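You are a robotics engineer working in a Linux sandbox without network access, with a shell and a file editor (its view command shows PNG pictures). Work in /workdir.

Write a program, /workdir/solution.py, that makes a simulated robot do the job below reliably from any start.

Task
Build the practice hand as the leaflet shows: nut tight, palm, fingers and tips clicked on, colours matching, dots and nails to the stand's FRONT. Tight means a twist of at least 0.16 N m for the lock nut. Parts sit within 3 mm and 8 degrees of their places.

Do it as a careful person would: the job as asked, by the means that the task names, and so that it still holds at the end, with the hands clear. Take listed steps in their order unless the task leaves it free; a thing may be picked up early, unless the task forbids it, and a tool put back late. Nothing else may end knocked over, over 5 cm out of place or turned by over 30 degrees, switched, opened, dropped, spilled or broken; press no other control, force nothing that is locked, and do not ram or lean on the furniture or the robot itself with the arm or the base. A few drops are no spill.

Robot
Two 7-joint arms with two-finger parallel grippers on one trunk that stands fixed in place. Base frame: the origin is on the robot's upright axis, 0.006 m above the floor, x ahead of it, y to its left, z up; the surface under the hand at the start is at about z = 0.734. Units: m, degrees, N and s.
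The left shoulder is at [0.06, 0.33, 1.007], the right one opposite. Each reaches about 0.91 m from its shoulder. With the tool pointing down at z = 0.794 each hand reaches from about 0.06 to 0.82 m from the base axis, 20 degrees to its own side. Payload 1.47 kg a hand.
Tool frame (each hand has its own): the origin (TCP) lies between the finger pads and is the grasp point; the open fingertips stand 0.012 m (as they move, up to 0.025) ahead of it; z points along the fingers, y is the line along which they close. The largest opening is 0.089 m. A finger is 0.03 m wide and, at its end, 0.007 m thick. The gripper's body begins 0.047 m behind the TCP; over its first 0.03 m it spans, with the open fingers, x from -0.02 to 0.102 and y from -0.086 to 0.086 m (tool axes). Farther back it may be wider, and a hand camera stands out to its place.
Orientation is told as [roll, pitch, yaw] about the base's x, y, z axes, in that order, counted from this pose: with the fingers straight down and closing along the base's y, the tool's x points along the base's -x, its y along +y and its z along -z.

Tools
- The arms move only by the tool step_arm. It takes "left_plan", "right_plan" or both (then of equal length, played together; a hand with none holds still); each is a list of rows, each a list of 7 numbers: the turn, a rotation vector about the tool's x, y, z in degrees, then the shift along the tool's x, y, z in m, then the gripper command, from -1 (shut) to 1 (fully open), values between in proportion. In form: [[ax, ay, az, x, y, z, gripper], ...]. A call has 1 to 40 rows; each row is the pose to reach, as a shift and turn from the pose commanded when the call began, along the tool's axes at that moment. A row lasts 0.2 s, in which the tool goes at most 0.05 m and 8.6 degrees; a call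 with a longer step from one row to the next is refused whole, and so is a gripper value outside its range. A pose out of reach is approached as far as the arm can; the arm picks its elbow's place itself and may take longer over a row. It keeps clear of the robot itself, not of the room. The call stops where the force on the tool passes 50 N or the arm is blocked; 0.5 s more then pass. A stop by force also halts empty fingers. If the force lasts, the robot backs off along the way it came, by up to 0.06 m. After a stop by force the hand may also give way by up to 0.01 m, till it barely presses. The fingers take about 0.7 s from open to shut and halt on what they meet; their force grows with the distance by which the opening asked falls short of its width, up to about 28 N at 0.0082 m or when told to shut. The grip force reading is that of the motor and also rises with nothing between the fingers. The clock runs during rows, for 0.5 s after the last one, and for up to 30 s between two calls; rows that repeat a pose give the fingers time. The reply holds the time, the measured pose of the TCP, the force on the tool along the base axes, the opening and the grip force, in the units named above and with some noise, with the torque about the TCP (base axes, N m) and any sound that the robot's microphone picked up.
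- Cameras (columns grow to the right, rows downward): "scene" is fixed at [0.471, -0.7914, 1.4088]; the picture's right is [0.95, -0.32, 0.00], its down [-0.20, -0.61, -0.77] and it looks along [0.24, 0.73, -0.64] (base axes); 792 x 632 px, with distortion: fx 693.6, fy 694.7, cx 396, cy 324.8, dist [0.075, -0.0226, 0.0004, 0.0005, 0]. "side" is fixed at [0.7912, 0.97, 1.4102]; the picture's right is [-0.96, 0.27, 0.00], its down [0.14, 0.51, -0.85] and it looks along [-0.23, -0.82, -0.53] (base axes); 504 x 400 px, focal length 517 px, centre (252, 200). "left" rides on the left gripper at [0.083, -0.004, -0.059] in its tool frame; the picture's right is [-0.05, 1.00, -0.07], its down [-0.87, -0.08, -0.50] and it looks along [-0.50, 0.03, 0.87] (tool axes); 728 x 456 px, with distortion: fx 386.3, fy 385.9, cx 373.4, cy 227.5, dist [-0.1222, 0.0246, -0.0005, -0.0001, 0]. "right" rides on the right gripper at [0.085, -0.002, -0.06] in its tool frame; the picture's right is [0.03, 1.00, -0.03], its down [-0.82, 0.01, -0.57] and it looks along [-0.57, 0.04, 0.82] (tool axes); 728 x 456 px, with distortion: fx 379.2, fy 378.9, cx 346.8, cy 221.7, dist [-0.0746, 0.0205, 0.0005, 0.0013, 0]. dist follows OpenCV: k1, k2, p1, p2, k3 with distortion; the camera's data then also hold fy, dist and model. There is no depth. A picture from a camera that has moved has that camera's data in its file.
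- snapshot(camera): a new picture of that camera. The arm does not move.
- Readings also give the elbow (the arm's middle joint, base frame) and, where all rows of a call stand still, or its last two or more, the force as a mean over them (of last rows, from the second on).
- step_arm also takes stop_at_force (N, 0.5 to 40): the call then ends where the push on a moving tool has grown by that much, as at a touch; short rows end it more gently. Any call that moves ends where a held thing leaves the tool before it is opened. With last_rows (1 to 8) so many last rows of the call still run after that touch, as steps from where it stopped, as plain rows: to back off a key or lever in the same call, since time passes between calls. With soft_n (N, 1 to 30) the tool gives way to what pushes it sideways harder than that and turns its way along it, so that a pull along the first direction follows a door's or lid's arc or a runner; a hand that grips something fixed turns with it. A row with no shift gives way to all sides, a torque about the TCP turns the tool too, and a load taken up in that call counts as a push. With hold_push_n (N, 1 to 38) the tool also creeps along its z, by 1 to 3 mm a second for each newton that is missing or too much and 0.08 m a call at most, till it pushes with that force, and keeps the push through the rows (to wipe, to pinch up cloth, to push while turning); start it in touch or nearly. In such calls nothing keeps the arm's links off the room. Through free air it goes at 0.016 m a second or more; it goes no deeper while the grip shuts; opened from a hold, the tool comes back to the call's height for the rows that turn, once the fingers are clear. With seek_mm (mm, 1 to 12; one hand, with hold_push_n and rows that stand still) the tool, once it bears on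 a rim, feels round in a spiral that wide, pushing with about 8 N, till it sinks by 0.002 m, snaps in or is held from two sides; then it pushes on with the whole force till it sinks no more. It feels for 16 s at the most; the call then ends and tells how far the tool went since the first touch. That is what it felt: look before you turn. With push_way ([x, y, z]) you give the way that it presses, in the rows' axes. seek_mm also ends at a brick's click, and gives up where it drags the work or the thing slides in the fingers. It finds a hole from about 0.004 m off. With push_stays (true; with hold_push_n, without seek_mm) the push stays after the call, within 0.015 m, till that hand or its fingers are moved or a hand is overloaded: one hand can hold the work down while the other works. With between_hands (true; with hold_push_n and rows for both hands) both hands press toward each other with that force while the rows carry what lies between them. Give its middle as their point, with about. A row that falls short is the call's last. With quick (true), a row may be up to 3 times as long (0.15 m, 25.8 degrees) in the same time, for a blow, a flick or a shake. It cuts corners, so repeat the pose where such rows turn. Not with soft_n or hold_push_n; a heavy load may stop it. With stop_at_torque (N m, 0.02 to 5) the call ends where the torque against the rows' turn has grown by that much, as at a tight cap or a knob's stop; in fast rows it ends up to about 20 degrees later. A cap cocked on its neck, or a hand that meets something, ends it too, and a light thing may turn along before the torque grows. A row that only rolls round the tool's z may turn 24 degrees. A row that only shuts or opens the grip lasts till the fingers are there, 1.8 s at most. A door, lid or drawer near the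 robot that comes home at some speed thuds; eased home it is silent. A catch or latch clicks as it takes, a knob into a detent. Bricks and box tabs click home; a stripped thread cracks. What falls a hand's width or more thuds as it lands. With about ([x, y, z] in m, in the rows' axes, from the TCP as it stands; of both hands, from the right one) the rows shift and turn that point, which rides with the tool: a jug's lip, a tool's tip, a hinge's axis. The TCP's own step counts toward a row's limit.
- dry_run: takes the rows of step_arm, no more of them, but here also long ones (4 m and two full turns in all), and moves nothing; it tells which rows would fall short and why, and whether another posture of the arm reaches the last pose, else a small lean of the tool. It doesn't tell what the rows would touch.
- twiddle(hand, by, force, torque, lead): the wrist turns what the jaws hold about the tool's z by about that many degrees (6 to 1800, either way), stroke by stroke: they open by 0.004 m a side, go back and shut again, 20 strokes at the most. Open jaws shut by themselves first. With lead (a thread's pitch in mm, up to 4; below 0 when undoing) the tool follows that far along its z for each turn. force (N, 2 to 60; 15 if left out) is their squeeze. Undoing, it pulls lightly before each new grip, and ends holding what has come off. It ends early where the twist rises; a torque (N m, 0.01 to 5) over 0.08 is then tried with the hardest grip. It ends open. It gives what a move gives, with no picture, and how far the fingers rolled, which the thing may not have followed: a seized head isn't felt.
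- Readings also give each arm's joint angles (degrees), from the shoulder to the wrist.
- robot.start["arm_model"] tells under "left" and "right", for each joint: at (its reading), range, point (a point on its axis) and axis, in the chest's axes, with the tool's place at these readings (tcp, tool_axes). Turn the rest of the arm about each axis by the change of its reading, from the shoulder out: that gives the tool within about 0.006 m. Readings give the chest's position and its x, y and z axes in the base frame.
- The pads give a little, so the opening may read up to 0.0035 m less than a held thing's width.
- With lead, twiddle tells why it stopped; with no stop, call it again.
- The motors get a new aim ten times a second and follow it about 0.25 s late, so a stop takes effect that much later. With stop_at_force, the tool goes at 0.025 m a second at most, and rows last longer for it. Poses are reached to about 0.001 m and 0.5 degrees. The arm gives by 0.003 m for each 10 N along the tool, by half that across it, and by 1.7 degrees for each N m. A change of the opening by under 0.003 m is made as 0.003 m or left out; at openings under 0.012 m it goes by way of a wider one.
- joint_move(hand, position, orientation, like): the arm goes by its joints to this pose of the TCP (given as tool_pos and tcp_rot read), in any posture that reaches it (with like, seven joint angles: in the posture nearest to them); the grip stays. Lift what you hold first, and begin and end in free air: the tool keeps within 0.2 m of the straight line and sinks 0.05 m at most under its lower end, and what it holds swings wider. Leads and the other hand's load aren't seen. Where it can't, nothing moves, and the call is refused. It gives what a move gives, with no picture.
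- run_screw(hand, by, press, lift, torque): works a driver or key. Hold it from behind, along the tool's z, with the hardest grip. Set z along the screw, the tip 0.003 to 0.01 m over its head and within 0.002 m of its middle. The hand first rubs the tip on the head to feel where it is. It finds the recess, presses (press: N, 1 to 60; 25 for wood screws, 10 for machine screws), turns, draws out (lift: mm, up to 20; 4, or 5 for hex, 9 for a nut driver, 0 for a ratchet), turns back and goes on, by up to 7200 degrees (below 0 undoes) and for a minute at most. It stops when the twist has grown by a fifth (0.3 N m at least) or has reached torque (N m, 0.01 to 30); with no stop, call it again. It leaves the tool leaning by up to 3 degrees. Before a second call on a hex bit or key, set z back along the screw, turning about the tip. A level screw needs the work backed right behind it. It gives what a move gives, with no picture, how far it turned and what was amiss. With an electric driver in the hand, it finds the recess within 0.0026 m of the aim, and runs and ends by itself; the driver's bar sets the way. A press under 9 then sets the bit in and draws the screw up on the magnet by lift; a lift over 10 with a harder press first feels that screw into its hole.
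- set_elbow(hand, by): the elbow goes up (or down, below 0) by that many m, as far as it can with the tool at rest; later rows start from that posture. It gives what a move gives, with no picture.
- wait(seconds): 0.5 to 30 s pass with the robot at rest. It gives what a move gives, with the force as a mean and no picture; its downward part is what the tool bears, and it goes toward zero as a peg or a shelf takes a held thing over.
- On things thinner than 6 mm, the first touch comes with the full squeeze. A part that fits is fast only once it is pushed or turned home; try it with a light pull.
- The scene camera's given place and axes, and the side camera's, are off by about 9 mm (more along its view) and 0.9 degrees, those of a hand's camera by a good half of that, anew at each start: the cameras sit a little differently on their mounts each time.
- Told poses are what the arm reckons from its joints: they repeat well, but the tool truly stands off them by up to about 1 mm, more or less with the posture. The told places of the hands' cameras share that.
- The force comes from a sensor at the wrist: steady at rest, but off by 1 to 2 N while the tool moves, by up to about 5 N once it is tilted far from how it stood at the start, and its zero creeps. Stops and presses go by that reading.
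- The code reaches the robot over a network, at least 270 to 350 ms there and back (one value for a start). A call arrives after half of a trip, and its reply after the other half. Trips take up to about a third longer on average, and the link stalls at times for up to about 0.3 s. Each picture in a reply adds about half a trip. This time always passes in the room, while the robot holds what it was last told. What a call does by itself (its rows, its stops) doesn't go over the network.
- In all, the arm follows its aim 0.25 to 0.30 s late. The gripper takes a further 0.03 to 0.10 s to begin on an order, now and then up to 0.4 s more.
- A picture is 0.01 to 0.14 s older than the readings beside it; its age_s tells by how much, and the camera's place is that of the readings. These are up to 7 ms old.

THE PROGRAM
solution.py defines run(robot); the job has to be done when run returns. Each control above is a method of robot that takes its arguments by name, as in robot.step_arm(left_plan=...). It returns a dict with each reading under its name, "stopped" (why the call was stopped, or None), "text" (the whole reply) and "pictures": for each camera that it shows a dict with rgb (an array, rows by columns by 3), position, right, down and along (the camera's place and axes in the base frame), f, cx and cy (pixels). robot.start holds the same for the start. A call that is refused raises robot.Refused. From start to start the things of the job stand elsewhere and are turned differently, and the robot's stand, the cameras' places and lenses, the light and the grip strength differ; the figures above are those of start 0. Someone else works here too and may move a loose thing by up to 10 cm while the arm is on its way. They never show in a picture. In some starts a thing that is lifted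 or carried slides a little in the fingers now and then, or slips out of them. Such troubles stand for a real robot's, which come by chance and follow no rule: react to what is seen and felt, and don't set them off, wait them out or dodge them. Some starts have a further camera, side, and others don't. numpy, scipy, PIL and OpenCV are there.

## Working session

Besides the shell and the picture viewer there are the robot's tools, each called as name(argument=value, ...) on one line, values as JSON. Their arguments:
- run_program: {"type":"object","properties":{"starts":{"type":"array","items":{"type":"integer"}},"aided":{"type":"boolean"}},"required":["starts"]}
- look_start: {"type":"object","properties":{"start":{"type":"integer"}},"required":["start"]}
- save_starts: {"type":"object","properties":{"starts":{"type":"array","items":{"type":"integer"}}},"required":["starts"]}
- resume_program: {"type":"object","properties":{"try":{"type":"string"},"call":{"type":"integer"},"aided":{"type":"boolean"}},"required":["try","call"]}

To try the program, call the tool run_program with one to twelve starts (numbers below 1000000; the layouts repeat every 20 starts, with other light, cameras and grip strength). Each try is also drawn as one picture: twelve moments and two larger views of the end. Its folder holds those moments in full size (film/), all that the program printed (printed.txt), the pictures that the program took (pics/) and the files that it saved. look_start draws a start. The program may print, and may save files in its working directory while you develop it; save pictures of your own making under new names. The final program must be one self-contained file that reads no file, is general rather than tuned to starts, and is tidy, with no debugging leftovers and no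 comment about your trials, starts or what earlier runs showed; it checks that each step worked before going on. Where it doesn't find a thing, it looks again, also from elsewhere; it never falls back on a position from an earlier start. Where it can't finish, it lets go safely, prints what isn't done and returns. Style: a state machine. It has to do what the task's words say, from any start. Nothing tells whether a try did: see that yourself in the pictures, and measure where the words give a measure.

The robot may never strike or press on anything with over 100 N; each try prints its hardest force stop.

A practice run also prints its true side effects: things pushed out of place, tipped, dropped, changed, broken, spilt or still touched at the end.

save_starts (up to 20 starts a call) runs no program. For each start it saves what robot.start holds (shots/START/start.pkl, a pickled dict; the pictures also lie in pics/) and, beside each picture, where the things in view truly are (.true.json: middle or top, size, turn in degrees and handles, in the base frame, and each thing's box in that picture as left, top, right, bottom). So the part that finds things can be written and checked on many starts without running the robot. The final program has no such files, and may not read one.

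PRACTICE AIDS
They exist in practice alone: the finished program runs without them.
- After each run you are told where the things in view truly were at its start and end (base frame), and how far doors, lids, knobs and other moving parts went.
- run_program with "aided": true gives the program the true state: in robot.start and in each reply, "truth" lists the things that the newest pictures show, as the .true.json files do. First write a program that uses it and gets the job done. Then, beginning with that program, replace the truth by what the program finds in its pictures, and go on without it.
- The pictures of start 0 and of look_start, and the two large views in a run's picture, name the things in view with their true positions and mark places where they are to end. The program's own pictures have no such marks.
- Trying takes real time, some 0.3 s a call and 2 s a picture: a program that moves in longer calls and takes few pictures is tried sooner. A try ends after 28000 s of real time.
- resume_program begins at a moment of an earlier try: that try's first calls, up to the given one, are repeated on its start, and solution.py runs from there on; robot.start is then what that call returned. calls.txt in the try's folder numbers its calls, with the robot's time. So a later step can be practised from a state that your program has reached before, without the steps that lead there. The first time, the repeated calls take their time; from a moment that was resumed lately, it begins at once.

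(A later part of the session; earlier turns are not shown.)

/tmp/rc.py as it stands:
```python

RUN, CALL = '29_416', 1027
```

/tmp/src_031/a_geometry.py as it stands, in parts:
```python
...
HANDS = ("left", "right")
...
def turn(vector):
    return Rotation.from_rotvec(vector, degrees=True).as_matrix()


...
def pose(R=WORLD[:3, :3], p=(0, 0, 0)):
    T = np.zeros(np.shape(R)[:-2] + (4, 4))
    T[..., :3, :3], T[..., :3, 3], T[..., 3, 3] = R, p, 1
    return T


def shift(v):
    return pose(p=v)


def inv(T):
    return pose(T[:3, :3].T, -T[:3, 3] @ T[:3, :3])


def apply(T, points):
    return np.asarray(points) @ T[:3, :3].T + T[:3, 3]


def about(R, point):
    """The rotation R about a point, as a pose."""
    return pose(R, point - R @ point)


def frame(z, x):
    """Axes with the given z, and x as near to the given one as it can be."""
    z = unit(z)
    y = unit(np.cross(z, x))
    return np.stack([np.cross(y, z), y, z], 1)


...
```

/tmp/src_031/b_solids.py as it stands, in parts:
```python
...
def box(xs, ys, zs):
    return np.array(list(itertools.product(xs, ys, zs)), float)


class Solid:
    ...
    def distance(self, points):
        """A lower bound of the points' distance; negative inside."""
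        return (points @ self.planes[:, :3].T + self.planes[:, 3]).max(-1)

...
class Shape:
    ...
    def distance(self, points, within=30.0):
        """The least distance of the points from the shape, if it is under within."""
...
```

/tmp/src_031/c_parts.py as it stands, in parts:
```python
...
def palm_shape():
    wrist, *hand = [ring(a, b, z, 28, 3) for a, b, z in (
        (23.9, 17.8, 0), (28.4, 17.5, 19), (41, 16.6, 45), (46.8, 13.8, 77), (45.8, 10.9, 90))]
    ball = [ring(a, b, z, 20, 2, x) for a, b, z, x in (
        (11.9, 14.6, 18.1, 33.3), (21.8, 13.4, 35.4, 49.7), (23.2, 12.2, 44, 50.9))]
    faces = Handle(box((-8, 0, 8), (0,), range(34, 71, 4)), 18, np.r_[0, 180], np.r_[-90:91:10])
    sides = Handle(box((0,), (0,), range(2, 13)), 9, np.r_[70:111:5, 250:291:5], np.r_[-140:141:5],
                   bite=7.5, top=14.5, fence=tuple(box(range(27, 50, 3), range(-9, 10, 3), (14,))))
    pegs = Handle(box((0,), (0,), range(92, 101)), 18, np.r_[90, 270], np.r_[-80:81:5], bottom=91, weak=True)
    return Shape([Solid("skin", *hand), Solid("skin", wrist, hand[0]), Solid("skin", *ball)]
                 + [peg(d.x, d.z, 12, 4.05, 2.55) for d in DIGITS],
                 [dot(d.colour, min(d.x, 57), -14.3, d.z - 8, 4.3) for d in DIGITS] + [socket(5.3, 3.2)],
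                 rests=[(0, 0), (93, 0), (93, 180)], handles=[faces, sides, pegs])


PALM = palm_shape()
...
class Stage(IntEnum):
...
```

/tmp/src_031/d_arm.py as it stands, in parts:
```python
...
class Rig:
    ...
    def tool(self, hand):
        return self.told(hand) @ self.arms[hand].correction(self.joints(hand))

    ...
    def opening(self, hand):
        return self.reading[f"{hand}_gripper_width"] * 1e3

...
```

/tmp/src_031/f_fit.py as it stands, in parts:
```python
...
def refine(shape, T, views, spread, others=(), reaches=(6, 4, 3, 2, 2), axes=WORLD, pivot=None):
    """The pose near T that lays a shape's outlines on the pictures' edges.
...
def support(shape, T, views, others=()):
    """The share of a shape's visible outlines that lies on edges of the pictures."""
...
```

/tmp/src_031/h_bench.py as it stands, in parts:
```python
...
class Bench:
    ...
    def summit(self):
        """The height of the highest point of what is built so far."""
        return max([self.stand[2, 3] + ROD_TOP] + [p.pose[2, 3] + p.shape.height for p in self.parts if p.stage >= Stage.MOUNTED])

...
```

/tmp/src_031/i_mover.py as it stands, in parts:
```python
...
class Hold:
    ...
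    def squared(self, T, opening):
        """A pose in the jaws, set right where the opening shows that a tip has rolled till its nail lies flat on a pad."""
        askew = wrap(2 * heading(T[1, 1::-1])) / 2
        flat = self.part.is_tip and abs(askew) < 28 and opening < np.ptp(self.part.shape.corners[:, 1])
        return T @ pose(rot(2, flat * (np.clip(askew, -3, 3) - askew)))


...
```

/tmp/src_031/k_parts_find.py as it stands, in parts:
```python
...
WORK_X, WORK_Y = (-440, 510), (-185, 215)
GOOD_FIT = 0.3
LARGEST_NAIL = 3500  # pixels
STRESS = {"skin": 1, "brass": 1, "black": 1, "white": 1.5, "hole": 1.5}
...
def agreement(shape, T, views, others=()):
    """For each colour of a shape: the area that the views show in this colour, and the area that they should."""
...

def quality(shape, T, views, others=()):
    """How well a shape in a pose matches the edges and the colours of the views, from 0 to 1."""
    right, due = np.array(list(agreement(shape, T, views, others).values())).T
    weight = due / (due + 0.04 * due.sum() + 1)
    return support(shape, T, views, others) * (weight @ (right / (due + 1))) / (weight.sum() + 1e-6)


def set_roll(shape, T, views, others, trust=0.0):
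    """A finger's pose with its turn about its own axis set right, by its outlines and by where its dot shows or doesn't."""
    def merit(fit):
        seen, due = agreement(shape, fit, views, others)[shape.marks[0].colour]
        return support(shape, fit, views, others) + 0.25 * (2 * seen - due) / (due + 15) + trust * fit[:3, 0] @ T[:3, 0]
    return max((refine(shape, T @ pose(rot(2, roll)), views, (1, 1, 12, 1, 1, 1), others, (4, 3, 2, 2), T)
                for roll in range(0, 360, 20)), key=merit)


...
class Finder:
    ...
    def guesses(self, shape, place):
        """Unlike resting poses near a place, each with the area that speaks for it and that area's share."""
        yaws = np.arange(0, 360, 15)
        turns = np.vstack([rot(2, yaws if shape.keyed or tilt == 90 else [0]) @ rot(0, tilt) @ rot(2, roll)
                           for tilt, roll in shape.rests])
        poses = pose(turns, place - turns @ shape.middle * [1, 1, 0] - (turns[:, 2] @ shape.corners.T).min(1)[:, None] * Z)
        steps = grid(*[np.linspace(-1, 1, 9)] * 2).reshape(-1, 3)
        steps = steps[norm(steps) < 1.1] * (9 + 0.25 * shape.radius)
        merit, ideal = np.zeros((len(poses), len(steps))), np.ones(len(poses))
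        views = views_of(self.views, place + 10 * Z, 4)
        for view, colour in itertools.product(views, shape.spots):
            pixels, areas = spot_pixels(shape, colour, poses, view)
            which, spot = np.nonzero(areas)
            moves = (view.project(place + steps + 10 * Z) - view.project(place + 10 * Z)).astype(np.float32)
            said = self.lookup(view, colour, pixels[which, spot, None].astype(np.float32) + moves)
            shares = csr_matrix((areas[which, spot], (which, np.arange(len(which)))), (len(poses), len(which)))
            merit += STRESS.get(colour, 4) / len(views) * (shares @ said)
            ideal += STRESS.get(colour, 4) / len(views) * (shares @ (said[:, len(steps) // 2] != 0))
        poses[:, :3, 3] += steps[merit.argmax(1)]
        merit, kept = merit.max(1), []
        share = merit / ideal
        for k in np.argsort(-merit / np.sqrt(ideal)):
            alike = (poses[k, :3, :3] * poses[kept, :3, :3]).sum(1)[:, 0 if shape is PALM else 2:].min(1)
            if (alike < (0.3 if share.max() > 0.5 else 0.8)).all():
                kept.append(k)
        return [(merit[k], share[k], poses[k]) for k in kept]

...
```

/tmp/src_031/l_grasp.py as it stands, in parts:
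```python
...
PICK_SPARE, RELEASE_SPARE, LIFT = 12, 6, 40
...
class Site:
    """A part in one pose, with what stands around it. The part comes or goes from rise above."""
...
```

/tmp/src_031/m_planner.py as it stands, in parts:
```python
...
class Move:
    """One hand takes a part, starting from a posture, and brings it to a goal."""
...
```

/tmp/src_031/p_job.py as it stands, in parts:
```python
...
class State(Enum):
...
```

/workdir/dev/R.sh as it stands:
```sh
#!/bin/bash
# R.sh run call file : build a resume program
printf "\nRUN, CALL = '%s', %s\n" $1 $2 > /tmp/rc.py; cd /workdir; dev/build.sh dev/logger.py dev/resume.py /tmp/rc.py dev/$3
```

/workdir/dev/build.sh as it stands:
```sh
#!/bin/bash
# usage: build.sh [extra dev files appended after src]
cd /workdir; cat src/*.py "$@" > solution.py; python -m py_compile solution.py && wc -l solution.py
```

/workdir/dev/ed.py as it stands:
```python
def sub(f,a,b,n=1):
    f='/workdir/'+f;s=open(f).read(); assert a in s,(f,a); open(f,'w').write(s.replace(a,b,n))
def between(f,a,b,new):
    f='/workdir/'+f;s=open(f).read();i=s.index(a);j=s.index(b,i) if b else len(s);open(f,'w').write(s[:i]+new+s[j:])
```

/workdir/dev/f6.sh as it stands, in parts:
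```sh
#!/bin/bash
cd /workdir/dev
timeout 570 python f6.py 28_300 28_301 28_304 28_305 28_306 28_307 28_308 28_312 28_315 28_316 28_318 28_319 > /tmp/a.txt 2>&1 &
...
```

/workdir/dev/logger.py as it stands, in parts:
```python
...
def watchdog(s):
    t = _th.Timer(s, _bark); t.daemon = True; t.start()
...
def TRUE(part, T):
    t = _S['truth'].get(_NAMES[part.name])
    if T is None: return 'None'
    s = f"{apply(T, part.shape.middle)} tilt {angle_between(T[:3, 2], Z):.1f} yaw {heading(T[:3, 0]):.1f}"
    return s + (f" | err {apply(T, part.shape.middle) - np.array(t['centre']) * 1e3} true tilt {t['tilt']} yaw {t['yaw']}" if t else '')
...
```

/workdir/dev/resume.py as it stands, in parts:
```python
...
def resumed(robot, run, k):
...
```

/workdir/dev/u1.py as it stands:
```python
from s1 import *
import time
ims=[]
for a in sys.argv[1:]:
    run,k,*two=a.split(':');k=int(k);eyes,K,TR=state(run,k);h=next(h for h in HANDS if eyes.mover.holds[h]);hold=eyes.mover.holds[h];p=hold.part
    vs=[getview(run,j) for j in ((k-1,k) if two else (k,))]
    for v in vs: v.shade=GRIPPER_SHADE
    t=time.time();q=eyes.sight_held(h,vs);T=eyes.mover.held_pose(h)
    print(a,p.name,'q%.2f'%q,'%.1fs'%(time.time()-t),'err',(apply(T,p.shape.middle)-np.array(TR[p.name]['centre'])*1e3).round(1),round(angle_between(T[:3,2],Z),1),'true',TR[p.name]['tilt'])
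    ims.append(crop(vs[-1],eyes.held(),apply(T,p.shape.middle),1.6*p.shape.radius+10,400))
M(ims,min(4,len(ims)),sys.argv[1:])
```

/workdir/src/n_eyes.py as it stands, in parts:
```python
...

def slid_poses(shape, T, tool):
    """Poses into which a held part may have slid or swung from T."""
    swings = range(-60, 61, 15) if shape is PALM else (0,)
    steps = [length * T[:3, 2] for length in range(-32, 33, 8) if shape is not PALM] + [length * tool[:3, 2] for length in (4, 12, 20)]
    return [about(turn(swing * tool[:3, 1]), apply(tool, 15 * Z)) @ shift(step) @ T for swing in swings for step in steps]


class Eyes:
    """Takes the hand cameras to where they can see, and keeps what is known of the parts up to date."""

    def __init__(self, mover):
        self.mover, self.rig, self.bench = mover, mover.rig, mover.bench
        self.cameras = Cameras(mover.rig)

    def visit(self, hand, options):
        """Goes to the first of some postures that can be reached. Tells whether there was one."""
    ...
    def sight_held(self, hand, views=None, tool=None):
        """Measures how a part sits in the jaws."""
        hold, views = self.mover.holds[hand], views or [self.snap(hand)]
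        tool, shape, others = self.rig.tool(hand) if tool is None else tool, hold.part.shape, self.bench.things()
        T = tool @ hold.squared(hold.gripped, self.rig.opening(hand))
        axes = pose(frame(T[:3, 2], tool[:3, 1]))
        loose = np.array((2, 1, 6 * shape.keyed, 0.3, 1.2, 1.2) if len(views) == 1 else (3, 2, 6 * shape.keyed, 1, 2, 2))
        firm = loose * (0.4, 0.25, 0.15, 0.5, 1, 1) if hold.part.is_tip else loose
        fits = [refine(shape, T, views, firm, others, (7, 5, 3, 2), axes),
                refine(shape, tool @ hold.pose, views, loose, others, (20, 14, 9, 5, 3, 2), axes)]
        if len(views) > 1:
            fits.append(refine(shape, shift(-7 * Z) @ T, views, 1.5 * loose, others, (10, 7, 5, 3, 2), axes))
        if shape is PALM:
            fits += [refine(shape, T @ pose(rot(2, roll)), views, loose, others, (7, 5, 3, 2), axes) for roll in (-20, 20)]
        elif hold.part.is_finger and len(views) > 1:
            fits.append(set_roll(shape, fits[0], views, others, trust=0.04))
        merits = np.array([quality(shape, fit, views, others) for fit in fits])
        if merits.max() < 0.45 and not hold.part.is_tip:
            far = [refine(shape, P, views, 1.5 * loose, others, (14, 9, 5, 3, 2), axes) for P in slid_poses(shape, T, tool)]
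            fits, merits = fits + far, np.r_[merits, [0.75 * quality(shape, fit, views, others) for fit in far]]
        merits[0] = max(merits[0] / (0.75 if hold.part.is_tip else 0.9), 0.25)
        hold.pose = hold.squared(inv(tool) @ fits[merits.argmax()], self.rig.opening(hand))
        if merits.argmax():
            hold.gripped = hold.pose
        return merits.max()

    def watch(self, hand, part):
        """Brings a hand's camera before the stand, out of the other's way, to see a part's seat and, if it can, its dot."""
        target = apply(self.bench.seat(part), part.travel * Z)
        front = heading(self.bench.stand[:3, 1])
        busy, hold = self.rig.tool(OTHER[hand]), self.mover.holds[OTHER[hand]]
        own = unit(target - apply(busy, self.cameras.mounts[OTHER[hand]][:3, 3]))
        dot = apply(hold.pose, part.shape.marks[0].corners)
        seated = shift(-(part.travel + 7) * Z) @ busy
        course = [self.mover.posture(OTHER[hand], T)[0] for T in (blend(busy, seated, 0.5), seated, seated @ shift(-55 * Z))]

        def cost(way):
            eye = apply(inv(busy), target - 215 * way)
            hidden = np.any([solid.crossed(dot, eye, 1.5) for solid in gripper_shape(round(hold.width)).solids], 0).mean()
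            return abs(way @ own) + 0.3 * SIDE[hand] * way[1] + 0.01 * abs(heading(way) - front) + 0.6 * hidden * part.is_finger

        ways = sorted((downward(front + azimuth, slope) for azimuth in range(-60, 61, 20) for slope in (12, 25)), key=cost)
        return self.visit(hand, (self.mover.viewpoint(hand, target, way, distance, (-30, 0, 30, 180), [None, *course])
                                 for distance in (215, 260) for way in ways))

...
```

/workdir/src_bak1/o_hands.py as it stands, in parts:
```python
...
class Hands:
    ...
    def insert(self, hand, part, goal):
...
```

View /workdir/v/m.png

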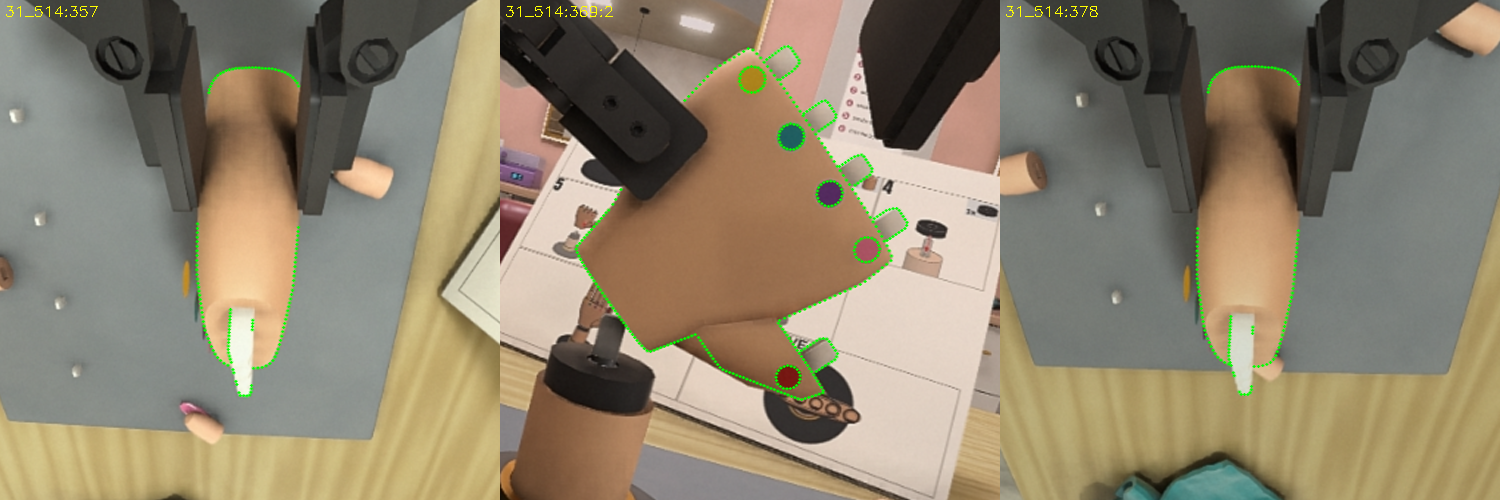

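```bash
cd /workdir/dev; cat > /tmp/p1.py <<'E'
import sys;sys.path.insert(0,'/workdir/dev')
from ed import *
between('src/n_eyes.py','def slid_poses','class Eyes:','''def slid_poses(shape, T, tool):
    """Poses into which a held part may have slid and swung from T."""
    pad, span = apply(tool, 15 * Z), np.linspace(-1, 1, 11) * min(0.9 * shape.radius, 45)
    slid = [shift(step) @ T for step in box(span, (0,), span) @ frame(T[:3, 2], tool[:3, 1])[:, [1, 0, 2]].T]
    return [about(turn(swing * tool[:3, 1]), pad) @ P for P in slid if shape.distance(apply(inv(P), [pad])) < 8
            for swing in (range(-70, 71, 10) if shape is PALM else (0,))]


''')
sub('src/n_eyes.py','''            far = [refine(shape, P, views, 1.5 * loose, others, (14, 9, 5, 3, 2), axes) for P in slid_poses(shape, T, tool)]
''','''            starts = sorted(slid_poses(shape, T, tool), key=lambda P: -colour_match(shape, P, views, others))[:20]
            far = [refine(shape, P, views, 2 * loose, others, (20, 14, 9, 5, 3, 2), axes) for P in starts]
''')
between('src/k_parts_find.py','def quality(','def set_roll','''def colour_match(shape, T, views, others=()):
    """How well a shape in a pose matches the colours of the views, from 0 to 1."""
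    right, due = np.array(list(agreement(shape, T, views, others).values())).T
    weight = due / (due + 0.04 * due.sum() + 1)
    return weight @ (right / (due + 1)) / (weight.sum() + 1e-6)


def quality(shape, T, views, others=()):
    """How well a shape in a pose matches both the edges and the colours of the views, from 0 to 1."""
    return support(shape, T, views, others) * colour_match(shape, T, views, others)


''')
E
python /tmp/p1.py; grep -n -A6 'def frame' ../src/a_geometry.py; grep -n -A10 'def distance' ../src/b_solids.py;  timeout 500 python u1.py 28_300:824 28_300:830 28_304:755 28_304:762 28_304:771:2 28_308:627 28_308:632 31_514:357 31_514:361 31_514:369:2 31_514:378 24_213:485
```

```text
107:def frame(z, x):
108-    """Axes with the given z, and x as near to the given one as it can be."""
109-    z = unit(z)
110-    y = unit(np.cross(z, x))
111-    return np.stack([np.cross(y, z), y, z], 1)
112-
113-
35:    def distance(self, points):
36-        """A lower bound of the points' distance; negative inside."""
37-        return (points @ self.planes[:, :3].T + self.planes[:, 3]).max(-1)
38-
39-    def crossed(self, points, eye, margin, behind=False):
40-        """Whether the sight lines to the points (with behind: also past them) meet the body."""
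41-        way = unit(eye - points)
42-        hit = norm(np.cross(self.middle - points, way)) < self.radius + margin
43-        if hit.any():
44-            height = points[hit] @ self.planes[:, :3].T + self.planes[:, 3] - margin
45-            slope = way[hit] @ self.planes[:, :3].T + 1e-9
--
140:    def distance(self, points, within=30.0):
141-        """The least distance of the points from the shape, if it is under within."""
142-        least = within
143-        for solid in self.solids:
144-            near = points[norm(points - solid.middle) < solid.radius + least]
145-            if len(near):
146-                least = min(least, solid.distance(near).min())
147-        return least
148-
149-
150-def joined(things):
28_300:824 ring finger q0.52 0.8s err [0.1 1.1 1.3] 91.8 true 92
28_300:830 ring finger q0.56 0.8s err [0.2 2.1 0.9] 92.1 true 94
28_304:755 middle finger q0.64 0.8s err [0.2 0.3 0.1] 1.5 true 1
28_304:762 middle finger q0.55 0.8s err [ 0.9 -1.   0.2] 1.3 true 1
28_304:771:2 middle finger q0.55 2.4s err [ 0.5  0.4 -0.2] 3.1 true 3
28_308:627 middle finger q0.38 0.9s err [ 0.5 -0.1 -0.6] 92.9 true 92
28_308:632 middle finger q0.43 0.8s err [ 0.3  0.1 -1.1] 93.0 true 94
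31_514:357 palm q0.68 18.5s err [-0.1  1.2  1.1] 39.8 true 40
31_514:361 palm q0.66 20.3s err [0.2 1.  0.9] 39.0 true 39
31_514:369:2 palm q0.57 42.1s err [ 0.  -0.2  0.3] 39.7 true 40
31_514:378 palm q0.66 18.5s err [0.5 0.7 1.2] 41.4 true 41
24_213:485 index finger q0.54 0.9s err [ 0.9  0.4 -0.9] 1.7 true 2
```

```bash
cd /workdir/dev; cat > /tmp/p1.py <<'E'
import sys;sys.path.insert(0,'/workdir/dev')
from ed import *
sub('src/n_eyes.py','box(span, (0,), span) @ frame(T[:3, 2], tool[:3, 1])[:, [1, 0, 2]].T','box((0,), span, span) @ frame(T[:3, 2], tool[:3, 1]).T')
sub('src/n_eyes.py','-colour_match(shape, P, views, others))','-colour_match(shape, P, views))')
E
python /tmp/p1.py
L=$(for r in ../runs/0{28,29,31}_*; do b=$(basename $r | sed -E 's/0([0-9]+)_start/\1_/'); awk -v R=$b '/^  [0-9]/{two=($2=="snap"&&last=="snap"); n=$1; last=$2} /^pick /{p=$0} /^sight_held/{q=substr($3,2)+0; if(q<0.5 && p!~/tip/) print R":"n (two?":2":"")}' $r/log.txt; done); echo $L; timeout 560 python u1.py $L
```

```text
28_300:824 28_300:830 28_301:117:2 28_304:755 28_304:762 28_304:771:2 28_304:782 28_305:767 28_307:803 28_308:364 28_308:627 28_308:632 28_319:624 29_400:98 29_400:201 29_400:213:2 29_400:366 29_400:483:2 29_402:547 29_409:515 29_413:761 29_414:119:2 29_416:667 29_416:812 29_417:744 31_512:802 31_514:357 31_514:361 31_514:369:2 31_514:378 31_518:235 31_518:243:2 31_518:246:2 31_518:501
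28_300:824 ring finger q0.52 0.7s err [0.1 1.1 1.3] 91.8 true 92
28_300:830 ring finger q0.56 0.7s err [0.2 2.1 0.9] 92.1 true 94
28_301:117:2 collar q0.47 1.6s err [0.5 0.5 1.4] 0.5 true 4
28_304:755 middle finger q0.64 0.7s err [0.2 0.3 0.1] 1.5 true 1
28_304:762 middle finger q0.55 0.7s err [ 0.9 -1.   0.2] 1.3 true 1
28_304:771:2 middle finger q0.55 2.2s err [ 0.5  0.4 -0.2] 3.1 true 3
28_304:782 middle finger q0.55 0.8s err [ 0.4 -0.1  0.3] 2.4 true 2
28_305:767 little finger q0.43 0.8s err [0.9 0.8 0.1] 0.2 true 0
28_307:803 little finger q0.27 0.8s err [-19.6  -7.8   4.8] 4.0 true 0
28_308:364 palm q0.25 13.1s err [ 0.4  0.5 -0.7] 2.0 true 0
28_308:627 middle finger q0.38 0.8s err [ 0.5 -0.1 -0.6] 92.9 true 92
28_308:632 middle finger q0.43 0.7s err [ 0.3  0.1 -1.1] 93.0 true 94
28_319:624 index finger q0.45 0.8s err [ 0.6  1.2 -0.2] 1.3 true 0
29_400:98 collar q0.49 0.5s err [0.5 0.2 0.6] 10.7 true 11
29_400:201 nut q0.46 0.7s err [0.  1.3 0.3] 0.1 true 0
29_400:213:2 nut q0.48 1.2s err [-0.1  2.  -0.6] 0.6 true 1
29_400:366 palm q0.47 13.5s err [-0.2 -0.8  0.4] 0.2 true 0
29_400:483:2 thumb finger q0.47 2.5s err [-0.3 -0.2 -0.3] 3.8 true 3
29_402:547 index finger q0.45 0.7s err [-0.3 -0.   0.3] 89.6 true 90
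29_409:515 index finger q0.41 0.8s err [1.1 0.9 0.4] 0.2 true 0
29_413:761 little finger q0.43 0.8s err [ 0.7 -0.6 -0.3] 0.5 true 1
29_414:119:2 collar q0.33 1.6s err [0.3 1.1 2.3] 1.6 true 3
29_416:667 middle finger q0.37 0.9s err [-0.1 -0.4  0.5] 0.3 true 0
29_416:812 little finger q0.58 0.1s err [ 0.3 -1.4  0.4] 0.9 true 1
29_417:744 little finger q0.45 0.9s err [0.8 1.3 0. ] 0.7 true 0
31_512:802 little finger q0.33 0.9s err [0.8 0.8 0.4] 0.3 true 0
31_514:357 palm q0.68 13.6s err [-0.1  1.2  1.1] 39.8 true 40
31_514:361 palm q0.66 13.2s err [0.2 1.  0.9] 39.0 true 39
31_514:369:2 palm q0.57 30.6s err [ 0.  -0.2  0.3] 39.7 true 40
31_514:378 palm q0.66 12.8s err [0.5 0.7 1.2] 41.4 true 41
31_518:235 nut q0.44 0.6s err [ 0.4  0.3 -0.8] 0.3 true 2
31_518:243:2 nut q0.43 1.0s err [ 0.2  0.  -0.2] 0.7 true 1
31_518:246:2 nut q0.40 1.0s err [ 0.3 -0.1  0.6] 0.5 true 1
31_518:501 index finger q0.35 0.7s err [ 0.9 -0.6  0.8] 89.2 true 90
```

```bash
cd /workdir/dev; cat > /tmp/p1.py <<'E'
import sys;sys.path.insert(0,'/workdir/dev')
from ed import *
between('src/n_eyes.py','def slid_poses','class Eyes:','''def slid_fit(shape, T, tool, views, spread, others):
    """The quality and the pose of a held part that may have slid or swung far from T."""
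    axes, pad = pose(frame(T[:3, 2], tool[:3, 1])), apply(tool, 15 * Z)
    span = np.linspace(-1, 1, 11) * min(0.9 * shape.radius, 45)
    slid = [shift(step) @ T for step in apply(axes, box((0,), span, span))]
    starts = [about(turn(swing * tool[:3, 1]), pad) @ P for P in slid if shape.distance(apply(inv(P), [pad])) < 8
              for swing in (range(-70, 71, 10) if shape is PALM else (0,))]
    starts.sort(key=lambda P: -colour_match(shape, P, views))
    fits = [refine(shape, P, views, spread, others, (20, 14, 9, 5, 3, 2), axes) for P in starts[:20]]
    return max(((quality(shape, fit, views, others), fit) for fit in fits), key=itemgetter(0))


''')
between('src/n_eyes.py','''        if merits.max() < 0.45 and not''','''    def watch(''','''        merits[0] = max(merits[0] / (0.75 if hold.part.is_tip else 0.9), 0.25)
        best = fits[merits.argmax()]
        if merits.max() < CLEAR_FIT and not hold.part.is_tip:
            merit, slid = slid_fit(shape, T, tool, views, 2 * loose, others)
            best = slid if merit > max(CLEAR_FIT, 1.3 * merits.max()) else best
        hold.pose = hold.squared(inv(tool) @ best, self.rig.opening(hand))
        if best is not fits[0]:
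            hold.gripped = hold.pose
        return merits.max()

''')
sub('src/k_parts_find.py','GOOD_FIT = 0.3\n','GOOD_FIT, CLEAR_FIT = 0.3, 0.48\n')
E
python /tmp/p1.py; grep -n 'sight_held' ../src/*.py logger.py; timeout 560 python u1.py 28_300:824 28_304:771:2 28_307:803 28_308:364 28_308:627 28_308:632 31_514:357 29_414:119:2 24_213:485
```

```text
../src/n_eyes.py:158:    def sight_held(self, hand, views=None, tool=None):
../src/n_eyes.py:230:        self.sight_held(hand, views, tool)
../src/o_hands.py:84:                self.eyes.sight_held(hand)
../src/o_hands.py:113:        self.eyes.sight_held(hand)
../src/o_hands.py:149:        self.eyes.sight_held(giver, [self.eyes.snap(hand) for hand in HANDS])
logger.py:63:_trace(Eyes, 'sight_held', lambda s, r, h, *a: f"q{r:.2f} {TRUE(s.mover.holds[h].part, s.rig.tool(h) @ s.mover.holds[h].pose)} inhand {s.mover.holds[h].pose[:3, 3]}")
28_300:824 ring finger q0.25 0.7s err [0.1 1.1 1.3] 91.8 true 92
28_304:771:2 middle finger q0.38 2.2s err [ 0.5  0.4 -0.2] 3.1 true 3
28_307:803 little finger q0.25 0.8s err [0.5 0.1 0.4] 0.4 true 0
28_308:364 palm q0.25 13.9s err [ 0.4  0.5 -0.7] 2.0 true 0
28_308:627 middle finger q0.35 0.8s err [ 0.5 -0.1 -0.6] 92.9 true 92
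28_308:632 middle finger q0.25 0.7s err [ 0.3  0.1 -1.1] 93.0 true 94
31_514:357 palm q0.25 13.2s err [-0.1  1.2  1.1] 39.8 true 40
29_414:119:2 collar q0.33 1.6s err [0.3 1.1 2.3] 1.6 true 3
24_213:485 index finger q0.25 0.8s err [ 0.9  0.4 -0.9] 1.7 true 2
```

```bash
cd /workdir/dev; cat logger.py full.py resume.py e21.py f7.py f6.sh
```

```text
# ---- dev logging
import pickle as _pk, time as _tm, traceback as _tb
import threading as _th, os as _os
def _bark():
    print('WATCHDOG', file=_L, flush=True); import faulthandler; faulthandler.dump_traceback(_L); _os._exit(3)
def watchdog(s):
    t = _th.Timer(s, _bark); t.daemon = True; t.start()
_L = open('log.txt', 'w'); _S = dict(n=0, views=0, truth={}); _C = open('calls.pkl', 'wb')
np.set_printoptions(precision=1, suppress=True, linewidth=200)
def LOG(*a): print(*a, file=_L, flush=True)
_NAMES = {'collar': 'wrist collar', 'sleeve': 'wrist sleeve', 'nut': 'lock nut', 'palm': 'practice palm'}
for _d in DIGITS:
    _NAMES[_d.name + ' finger'] = 'practice thumb' if _d.name == 'thumb' else f'practice {_d.name} finger'; _NAMES[_d.name + ' tip'] = f'{_d.colour} nail fingertip'
def _call(self, control, _f=Rig.call, **a):
    _S['n'] += 1
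    try: r = _f(self, control, **a)
    except Trouble as e: LOG(_S['n'], 'REFUSED', e, 'like' in a and (self.joints(a['hand']).round().tolist(), np.round(a['like']).tolist())); raise
    for t in r.get('truth') or []: _S['truth'][t['name']] = t
    if control != 'snapshot': _pk.dump((_S['n'], control, a, {k: x for k, x in r.items() if k not in ('pictures', 'truth')}), _C); _C.flush()
    if control == 'snapshot': _S['pic'] = r['pictures'][a['camera']]; return r
    if control == 'wait' and a['seconds'] == 0.5: return r
    h = a.get('hand') or ('left' if 'left_plan' in a else 'right')
    opts = {k: (np.round(v, 2).tolist() if isinstance(v, (list, float)) else v) for k, v in a.items() if k not in ('hand', 'position', 'orientation', 'like', 'left_plan', 'right_plan', 'push_way', 'about')}
    extra = {k: v for k, v in r.items() if not k.startswith(('left', 'right', 'chest', 'stopped ', 'stops so')) and k not in ('text', 'pictures', 'truth', 'time_s') and v}
    if 'stopped' in extra: extra['stopped'] = extra['stopped'].split('; the commanded')[0].replace('the force on the tool changed by as much as was asked', 'touch').replace('stopped in ', '').replace(f' ({h} hand)', '')
    if control == 'joint_move' and abs(self.joints(h) - a['like']).max() > 8: extra['differs'] = (self.joints(h) - a['like']).round()
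    LOG(f"  {_S['n']} t{r['time_s']:.0f} {control[:5]} {h[0]}", self.tool(h)[:3, 3], 'F', self.force(h), f"Tz{r[h + '_torque'][2]:.2f} w{self.opening(h):.1f}", opts or '', extra or '')
    return r
Rig.call = _call
def _snap(self, hand, _f=Cameras.snap):
    v = _f(self, hand); v.id = _S['n']; m = _S['mover']
    rec = dict(pic=dict(_S['pic'], rgb=cv2.imencode('.png', v.rgb)[1]), hand=hand, joints=v.joints, pose=v.pose, tool=v.tool, grey=v.grey.copy(), truth=dict(_S['truth']),
               tools={h: self.rig.tool(h) for h in HANDS}, openings={h: self.rig.opening(h) for h in HANDS}, board=m.bench.board,
               stand=m.bench.stand, greys={h: g.copy() for h, g in self.greys.items()}, parts=[(p.pose, int(p.stage)) for p in m.bench.parts], holds={h: x and (x.part.name, x.pose, x.width) for h, x in m.holds.items()},
               mounts=dict(self.mounts), zeros={h: self.rig.arms[h].zeros for h in HANDS}, reading={k: x for k, x in self.rig.reading.items() if k not in ('pictures', 'text', 'truth')})
    _pk.dump(rec, open(f"v{v.id:04d}.pkl", 'wb')); LOG(f'  {v.id} snap {hand}')
    return v
Cameras.snap = _snap
def _minit(self, *a, _f=Mover.__init__):
    _f(self, *a); _S['mover'] = self; _pk.dump(self.rig.robot.start, open('start.pkl', 'wb'))
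Mover.__init__ = _minit
def TRUE(part, T):
    t = _S['truth'].get(_NAMES[part.name])
    if T is None: return 'None'
    s = f"{apply(T, part.shape.middle)} tilt {angle_between(T[:3, 2], Z):.1f} yaw {heading(T[:3, 0]):.1f}"
    return s + (f" | err {apply(T, part.shape.middle) - np.array(t['centre']) * 1e3} true tilt {t['tilt']} yaw {t['yaw']}" if t else '')
def _trace(cls, name, after=None):
    f = getattr(cls, name)
    def g(self, *a, **k):
        t = _tm.process_time()
        if not after: LOG(name, *[x.name if isinstance(x, Part) else x for x in a if isinstance(x, (str, Part))])
        r = f(self, *a, **k)
        if after: LOG(f'{name} ({_tm.process_time() - t:.0f}s)', after(self, r, *a))
        return r
    setattr(cls, name, g)
def _mv(m):
    G = m.grasp.pose
    return f"{m.hand} merit {m.grasp.merit:.2f} th{angle_between(G[:3,2],-Z)*np.sign(G[2,0]+1e-9):.0f} ph{wrap(heading(G[:3,1])-90):.0f} w{m.grasp.width:.1f} cost {m.cost:.1f} to {m.goal.pose[:3, 3]}"
_trace(Planner, 'plan', lambda s, r: 'NONE !!' if r is None else f"{s.part.name}: {_mv(r.move)} seats={r.seats} " + (_mv(r.takeover) if r.takeover else ''))
_trace(Eyes, 'inspect', lambda s, r, p: f"{p.name} {TRUE(p, p.pose)}")
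_trace(Eyes, 'confirm', lambda s, r, p, h: f"{p.name} q{_S['q']:.2f} {TRUE(p, p.pose)}")
_trace(Eyes, 'sight_held', lambda s, r, h, *a: f"q{r:.2f} {TRUE(s.mover.holds[h].part, s.rig.tool(h) @ s.mover.holds[h].pose)} inhand {s.mover.holds[h].pose[:3, 3]}")
def _aim(s, r, hs):
    h = hs[0]; _S['aim'] = r @ s.mover.holds[h].pose
    return f"{len(hs)} {r[:3, 3]} move {(_S['aim'] - s.mover.held_pose(h))[:3, 3]} turn {turn_of(r @ inv(s.rig.tool(h)))}"
_trace(Eyes, 'aim', _aim)
def _standerr(s):
    t = _S['truth'].get('practice hand stand'); T = s.bench.stand
    return f"{T[:2, 3]} {heading(T[:3, 0]):.1f} true {np.array(t['centre'][:2]) * 1e3} {t['yaw']}" if t else ''
def support(*a, _f=support):
    r = _f(*a); _S['sup'] = _S.get('sup', [])[-2:] + [round(float(r), 2)]; return r
_trace(Eyes, 'track', lambda s, r, *a: f"s{_S['sup']} {_standerr(s)}")
_trace(Hands, 'slide_on', lambda s, r, h, g, k: f"{s.mover.holds[h].part.name} k{k} {r} off {(s.mover.held_pose(h) - _S['aim'])[:3, 3]}")
_trace(Hands, 'bear', lambda s, r, h, f, p: f"{f} load {s.load(h)} turned {turn_of(pose(s.rig.tool(h)[:3, :3] @ s.axes.T))}" + (f" off {(s.mover.held_pose(h) - _S['aim'])[:3, 3]}" if s.mover.holds[h] else '') + ' CLICK' * s.rig.clicks)
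_trace(Hands, 'snug', lambda s, r, *a: f"{r:.2f}")
def _release(self, h, _f=Hands.release):
    p = self.mover.holds[h].part
    LOG('release', p.name, *([f"clicks {self.rig.clicks} off", (self.mover.held_pose(h) - _S['aim'])[:3, 3]] if p.stage > 1 and 'aim' in _S else [])); return _f(self, h)
Hands.release = _release
def _state(name):
    f = getattr(Job, name)
    def g(self):
        try: return f(self)
        except Trouble as e: LOG(f"!! {name} [{self.part.name}] n{_S['n']}:", e); raise
        except Exception: LOG('!! CRASH', _tb.format_exc()); raise
    setattr(Job, name, g)
for _s in list(State)[:-1]: _state(_s.name.lower())
_trace(Eyes, 'survey', lambda s, r, *a: f"board {s.bench.board[:3, 3]} {heading(s.bench.board[:3, 0]):.1f} missing {[p.name for p in s.bench.parts if p.pose is None]}")
_trace(Eyes, 'search', lambda s, r, p: f"{p.name} {TRUE(p, p.pose)}")
_trace(Eyes, 'on_seat', lambda s, r, p, v: f"{p.name} q{r[0]:.2f} {(inv(s.bench.seat(p)) @ r[1])[:3, 3]} {turn_of(inv(s.bench.seat(p)) @ r[1])} SEAT {TRUE(p, s.bench.seat(p))}")
for _n in ('press', 'withdraw', 'tighten', 'pick', 'set_down', 'hand_over', 'put_on'): _trace(Hands, _n)
def _match(self, *a, _f=Eyes.match):
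    _S['q'] = _f(self, *a); return _S['q']
Eyes.match = _match


watchdog(7000)


# ---- dev resume
class _Proxy:
    def __init__(s, robot, start): s._r, s.start = robot, start
    def __getattr__(s, k): return getattr(s._r, k)
def resumed(robot, run, k):
    d = '/workdir/runs/%03d_start%s' % (int(run.split('_')[0]), run.split('_')[1])
    r = _pk.load(open(f'{d}/v{k:04d}.pkl', 'rb'))
    job = Job(_Proxy(robot, _pk.load(open(d + '/start.pkl', 'rb')))); rig = job.mover.rig
    rig.reading = robot.start; job.bench.board = r['board']; job.bench.stand = r.get('stand', r['board']); job.eyes.cameras.mounts = r['mounts']; K = {p.name: p for p in job.bench.parts}
    for h in HANDS:
        rig.arms[h].zeros = r['zeros'][h]; x = r['holds'][h]; job.mover.holds[h] = x and Hold(K[x[0]], *x[1:])
        rig.asked[h] = 0 if x else rig.opening(h); rig.commanded[h] = rig.told(h)
        job.eyes.cameras.greys[h][:] = r['greys'][h] if 'greys' in r else r['grey']
    for p, (T, f) in zip(job.bench.parts, r['parts']): p.pose, p.stage = T, Stage(min(f, 3))
    job.bench.surveyed = True; _S['truth'] = r['truth']; _S['n'] = k
    return job, K


def run(robot):
    watchdog(1500); job, K = resumed(robot, RUN, CALL)
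    p = next(p for p in job.bench.parts if p.stage < Stage.CHECKED)
    p.leads = (np.array([670., 0, 900]),); p.setbacks = 1
    job.mover.rig.call('wait', seconds=1)
    f = job.choose
    job.choose = lambda: State.FINISH if p.stage is Stage.CHECKED or p.setbacks > 4 else f()
    job.run()
# replay failed inspections: run name call
from s1 import *
ims=[];lab=[]
for a in sys.argv[1:]:
    run,name,k=a.split(':');ks=[i for i in ids(run) if i<=int(k)][-2:]
    eyes,K,TR=state(run,ks[-1]);views=[getview(run,k) for k in ks];p=K[name];t=TR[name];c=np.array(t['centre'])*1e3
    print(a,t['centre'],t['tilt'],t['yaw'],'hint',p.centre.round(),round(angle_between(p.pose[:3,2],Z)),round(heading(p.pose[:3,0])));R=[]
    if 'P0' not in dir(): P0=Finder.polish
    def po(self,shape,T):
        r=P0(self,shape,T);nm=[p.name for p in self.bench.parts if p.shape is shape][0];R.append((r[0],nm,shape,r[1],self.things));return r
    Finder.polish=po;eyes.close_views=lambda *a,**k:views
    try: eyes.inspect(p);print('  found')
    except Trouble as e: print('  ',e)
    R.sort(key=lambda r:-r[0])
    for q,nm,sh,T,th in R[:2]+[r for r in R[2:] if r[1]==name][:1]:
        pts=apply(T,sh.cloud)
        print('  ',nm,f'{q:.2f} sup {support(sh,T,views,th):.2f}',apply(T,sh.middle).round(),round(angle_between(T[:3,2],Z)),round(heading(T[:3,0])),{k:v.round().tolist() for k,v in agreement(sh,T,views,th).items()},'gap %.1f'%(pts[:,2]-eyes.bench.ground(pts)).min())
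    ims+=[crop(v,[R[0][2:4]] if R else [],c,35,300) for v in views];lab+=[f'{run}:{k}' for k in ks]
M(ims,min(4,len(ims)),lab)
#!/bin/bash
cd /workdir/dev
timeout 570 python f6.py 28_300 28_301 28_304 28_305 28_306 28_307 28_308 28_312 28_315 28_316 28_318 28_319 > /tmp/a.txt 2>&1 &
timeout 570 python f6.py 24_212 24_200 24_205 24_209 24_213 24_217 24_202 24_203 24_204 24_210 24_211 24_214 > /tmp/b.txt 2>&1; wait; cat /tmp/a.txt /tmp/b.txt | awk 'NF>2{print} {n++} END{print n" runs"}'
```

```bash
cd /workdir; sed -n 60,156p src/b_solids.py; sed -n 150,190p src/n_eyes.py
```

```text
        return points, self.hull.equations[face, :3]


class Mark:
    """A flat patch on a body (dot, hole, face), seen where the view is steep enough."""

    def __init__(self, colour, corners, normal, steep=0.35):
        self.colour, self.corners, self.normal, self.steep = colour, corners, normal, steep
        self.middle = corners.mean(0)


@dataclass
class Handle:
    """Where a thing may be gripped: points that the pads should cover, how many will do, and the tool's angles.

    The fingertips pass the points by bite. Only what lies from bottom to top comes between the jaws, and they keep
    off the fence. By a weak handle the thing can only hang upright.
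    """
    points: np.ndarray
    enough: int
    rolls: np.ndarray
    tilts: np.ndarray
    bite: float = 3
    bottom: float = -np.inf
    top: float = np.inf
    fence: tuple = ()
    weak: bool = False


class Shape:
    """A thing made of solids and marks. Its z runs up from its foot and its front is -y.

    rests lists how it can lie, each as a tilt onto its front after a roll about its own z.
    """

    def __init__(self, solids, marks=(), rests=((0, 0),), handles=(), keyed=True):
        self.solids, self.marks = list(solids), list(marks)
        self.rests, self.handles, self.keyed = rests, handles, keyed
        self.corners = np.vstack([s.corners for s in self.solids])
        self.middle = midway(self.corners)
        self.radius = norm(self.corners - self.middle).max()
        self.height = self.corners[:, 2].max()

    @cached_property
    def cloud(self):
        return np.vstack([self.corners] + [s.surface(3.5)[0] for s in self.solids])

    @cached_property
    def sketch(self):
        return self.cloud[np.unique((self.cloud / 8).round(), axis=0, return_index=True)[1]]

    @cached_property
    def spots(self):
        """Surface samples by colour: points, normals scaled by area, and from which BEARINGS each is seen."""
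        samples = {}
        for solid in self.solids:
            spacing = np.sqrt(solid.hull.area / 90) + 0.6
            points, normals = solid.surface(spacing)
            bare = np.ones(len(points), bool)
            for mark in self.marks:
                if mark.colour != solid.colour:
                    bare &= norm(points - mark.middle) > norm(mark.corners - mark.middle).mean() + 0.8
            samples.setdefault(solid.colour, []).append(np.c_[points, normals * spacing ** 2][bare])
        for mark in self.marks:
            if all(mark.colour != solid.colour for solid in self.solids):
                points = np.r_[[mark.middle], mark.middle + 0.55 * (mark.corners - mark.middle)]
                area = 2.8 * norm(mark.corners - mark.middle).mean() ** 2 / len(points)
                samples.setdefault(mark.colour, []).append(np.c_[points, np.tile(mark.normal * area, (len(points), 1))])
        spots = {}
        for colour, rows in samples.items():
            points, normals = np.hsplit(np.vstack(rows), 2)
            raised = points + unit(normals) * (1.0 if colour != "hole" else 9.0)
            hidden = [np.any([s.crossed(raised, 1e3 * way, 0) for s in self.solids], 0) for way in BEARINGS]
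            spots[colour] = points, normals, ~np.array(hidden)
        return spots

    @lru_cache(maxsize=None)
    def layer(self, bottom, top):
        return self.cloud[(self.cloud[:, 2] >= bottom) & (self.cloud[:, 2] <= top)]

    def distance(self, points, within=30.0):
        """The least distance of the points from the shape, if it is under within."""
        least = within
        for solid in self.solids:
            near = points[norm(points - solid.middle) < solid.radius + least]
            if len(near):
                least = min(least, solid.distance(near).min())
        return least


def joined(things):
    """One shape made of several, each given with its pose."""
    return Shape([Solid(s.colour, apply(T, s.corners)) for shape, T in things for s in shape.solids],
                 [Mark(m.colour, apply(T, m.corners), T[:3, :3] @ m.normal, m.steep)
                  for shape, T in things for m in shape.marks if shape.keyed and m.colour != "hole"])


        if self.match(part, views) < 0.2:
            part.lose()
            raise Trouble(f"the {part.name} is no longer where it was")

    def held(self):
        """The shapes and poses of what the hands hold."""
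        return [(hold.part.shape, self.mover.held_pose(hand)) for hand, hold in self.mover.holds.items() if hold]

    def sight_held(self, hand, views=None, tool=None):
        """Measures how a part sits in the jaws."""
        hold, views = self.mover.holds[hand], views or [self.snap(hand)]
        tool, shape, others = self.rig.tool(hand) if tool is None else tool, hold.part.shape, self.bench.things()
        T = tool @ hold.squared(hold.gripped, self.rig.opening(hand))
        axes = pose(frame(T[:3, 2], tool[:3, 1]))
        loose = np.array((2, 1, 6 * shape.keyed, 0.3, 1.2, 1.2) if len(views) == 1 else (3, 2, 6 * shape.keyed, 1, 2, 2))
        firm = loose * (0.4, 0.25, 0.15, 0.5, 1, 1) if hold.part.is_tip else loose
        fits = [refine(shape, T, views, firm, others, (7, 5, 3, 2), axes),
                refine(shape, tool @ hold.pose, views, loose, others, (20, 14, 9, 5, 3, 2), axes)]
        if len(views) > 1:
            fits.append(refine(shape, shift(-7 * Z) @ T, views, 1.5 * loose, others, (10, 7, 5, 3, 2), axes))
        if shape is PALM:
            fits += [refine(shape, T @ pose(rot(2, roll)), views, loose, others, (7, 5, 3, 2), axes) for roll in (-20, 20)]
        elif hold.part.is_finger and len(views) > 1:
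            fits.append(set_roll(shape, fits[0], views, others, trust=0.04))
        merits = np.array([quality(shape, fit, views, others) for fit in fits])
        merits[0] = max(merits[0] / (0.75 if hold.part.is_tip else 0.9), 0.25)
        best = fits[merits.argmax()]
        if merits.max() < CLEAR_FIT and not hold.part.is_tip:
            merit, slid = slid_fit(shape, T, tool, views, 2 * loose, others)
            best = slid if merit > max(CLEAR_FIT, 1.3 * merits.max()) else best
        hold.pose = hold.squared(inv(tool) @ best, self.rig.opening(hand))
        if best is not fits[0]:
            hold.gripped = hold.pose
        return merits.max()

    def watch(self, hand, part):
        """Brings a hand's camera before the stand, out of the other's way, to see a part's seat and, if it can, its dot."""
        target = apply(self.bench.seat(part), part.travel * Z)
        front = heading(self.bench.stand[:3, 1])
        busy, hold = self.rig.tool(OTHER[hand]), self.mover.holds[OTHER[hand]]
        own = unit(target - apply(busy, self.cameras.mounts[OTHER[hand]][:3, 3]))
```

```bash
cd /workdir/dev; cat > /tmp/p1.py <<'E'
import sys;sys.path.insert(0,'/workdir/dev')
from ed import *
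sub('src/n_eyes.py','''            hold.gripped = hold.pose
        return merits.max()
''','''            hold.gripped = hold.pose
''')
sub('src/b_solids.py','''    rests lists how it can lie, each as a tilt onto its front after a roll about its own z.
''','''    rests lists how it can lie, each as a tilt onto its front after a roll about its own z; in its perches it just balances.
''')
sub('src/b_solids.py','''rests=((0, 0),), handles=(), keyed=True):''','''rests=((0, 0),), perches=(), handles=(), keyed=True):''')
sub('src/b_solids.py','''self.rests, self.handles, self.keyed = rests, handles, keyed''','''self.rests, self.perches, self.handles, self.keyed = rests, perches, handles, keyed''')
sub('src/c_parts.py','''rests=[(0, 0), (93, 0), (93, 180)], handles''','''rests=[(0, 0), (93, 0), (93, 180)], perches=[(37, 270), (69, 90)], handles''')
sub('src/k_parts_find.py','''for tilt, roll in shape.rests])''','''for tilt, roll in (*shape.rests, *shape.perches)])''')
sub('dev/logger.py','''f"q{r:.2f} {TRUE(s.mover.holds[h].part''','''f"q{_S.pop('qs', 0):.2f} {TRUE(s.mover.holds[h].part''')
sub('dev/logger.py','''def _aim(s, r, hs):''','''def quality(*a, _f=quality):
    r = _f(*a); _S['qs'] = max(_S.get('qs', 0), r); return r
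def _sh(self, *a, _f=Eyes.sight_held):
    _S['qs'] = 0; return _f(self, *a)
Eyes.sight_held = _sh
def _aim(s, r, hs):''')
sub('dev/u1.py',"'q%.2f'%q,","")
E
python /tmp/p1.py; timeout 200 python f7.py 31_514:palm:394; cat s3.py | head -20; grep -n 'n_.*survey\|^survey' ../runs/031_start514/log.txt | head -3; ./L.sh 31_514 | grep survey | head -3
```

```text
31_514:palm:394 [0.732, -0.107, 0.793] 37 -87.0 hint [732. -80. 814.] 0 -86
  found
   palm 0.81 sup 0.91 [ 733. -107.  792.] 37 -87 {'skin': [14203.0, 14558.0], 'white': [1070.0, 1406.0], 'red': [47.0, 47.0], 'pink': [44.0, 47.0], 'purple': [42.0, 47.0], 'teal': [44.0, 47.0], 'yellow': [47.0, 47.0], 'hole': [0.0, 0.0]} gap 0.6
   palm 0.16 sup 0.27 [731. -85. 792.] 37 94 {'skin': [12322.0, 14161.0], 'white': [305.0, 1191.0], 'red': [0.0, 0.0], 'pink': [0.0, 0.0], 'purple': [0.0, 0.0], 'teal': [0.0, 0.0], 'yellow': [0.0, 0.0], 'hole': [0.0, 0.0]} gap 0.8
   palm 0.11 sup 0.31 [734. -98. 793.] 66 86 {'skin': [14311.0, 16374.0], 'white': [296.0, 1386.0], 'red': [0.0, 0.0], 'pink': [0.0, 0.0], 'purple': [0.0, 0.0], 'teal': [0.0, 0.0], 'yellow': [0.0, 0.0], 'hole': [0.0, 0.0]} gap -6.0
from s1 import *
import re
def survey_ids(run,upto):
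    return [k for k in ids(run) if k<=upto][-12:]
if __name__=='__main__':
    run,name,upto=sys.argv[1],sys.argv[2],int(sys.argv[3]);ks=survey_ids(run,upto)
    eyes,K,TR=state(run,ks[-1]);views=[getview(run,k) for k in ks];t=TR[name];c=np.array(t['centre'])*1e3;print(t,apply(inv(eyes.bench.board),c))
    vs=[v for v in views if v.inside(v.project(c),0)]
    print([(v.id,v.project(c).round(),bool(v.shows(c[None],margin=3)[0]),round(norm(v.pose[:3,3]-c))) for v in vs])
    M([crop(v,[],c,40,260,False) for v in vs],5,[str(v.id) for v in vs])
    def po(self,shape,T,f=Finder.polish):
        r=f(self,shape,T);nm=[p.name for p in self.bench.parts if p.shape is shape][0]
        if norm(apply(T,shape.middle)-c)<40: print(' p',nm,apply(T,shape.middle).round(),round(heading(T[:3,0])),round(angle_between(T[:3,2],Z)),'->',round(r[0],2),apply(r[1],shape.middle).round(),round(heading(r[1][:3,0])),round(angle_between(r[1][:3,2],Z)))
        return r
    def pl(self,parts,f=Finder.places_for):
        r=f(self,parts);print('places',len(r),[p.round() for p in r if norm(p-c)<50]);return r
    Finder.polish,Finder.places_for=po,pl
    eyes.sweep=lambda o:views;eyes.bench.surveyed=True;eyes.survey(0)
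    print([p.name for p in K.values() if p.pose is None])
62:survey (54s) board [689.9 157.2 744.5] -85.3 missing ['collar']
503:survey (32s) board [689.7 157.1 744.5] -85.2 missing ['palm']
599:survey (35s) board [689.6 157.  744.5] -85.2 missing ['palm']
73 survey (54s) board [689.9 157.2 744.5] -85.3 missing [collar]
477 survey (32s) board [689.7 157.1 744.5] -85.2 missing [palm]
588 survey (35s) board [689.6 157. 744.5] -85.2 missing [palm]
```

```bash
cd /workdir/dev; cat > e24.py <<'E'


def run(robot):
    watchdog(1500); job, K = resumed(robot, RUN, CALL)
    h = next(h for h in HANDS if job.mover.holds[h]); p = job.part = job.mover.holds[h].part
    job.eyes.sight_held(h)
    seat = job.bench.seat(p)
    job.move = Move(h, None, None, Site(job.bench, p, seat, RELEASE_SPARE, job.bench.summit() + 16 - seat[2, 3]), 0)
    f = job.choose; first = [State.PUT_ON]
    job.choose = lambda: first.pop() if first else State.FINISH if p.stage is Stage.CHECKED or p.setbacks > 4 else f()
    job.run()
E
./R.sh 31_514 357 e24.py
```

```text
2768 solution.py
```

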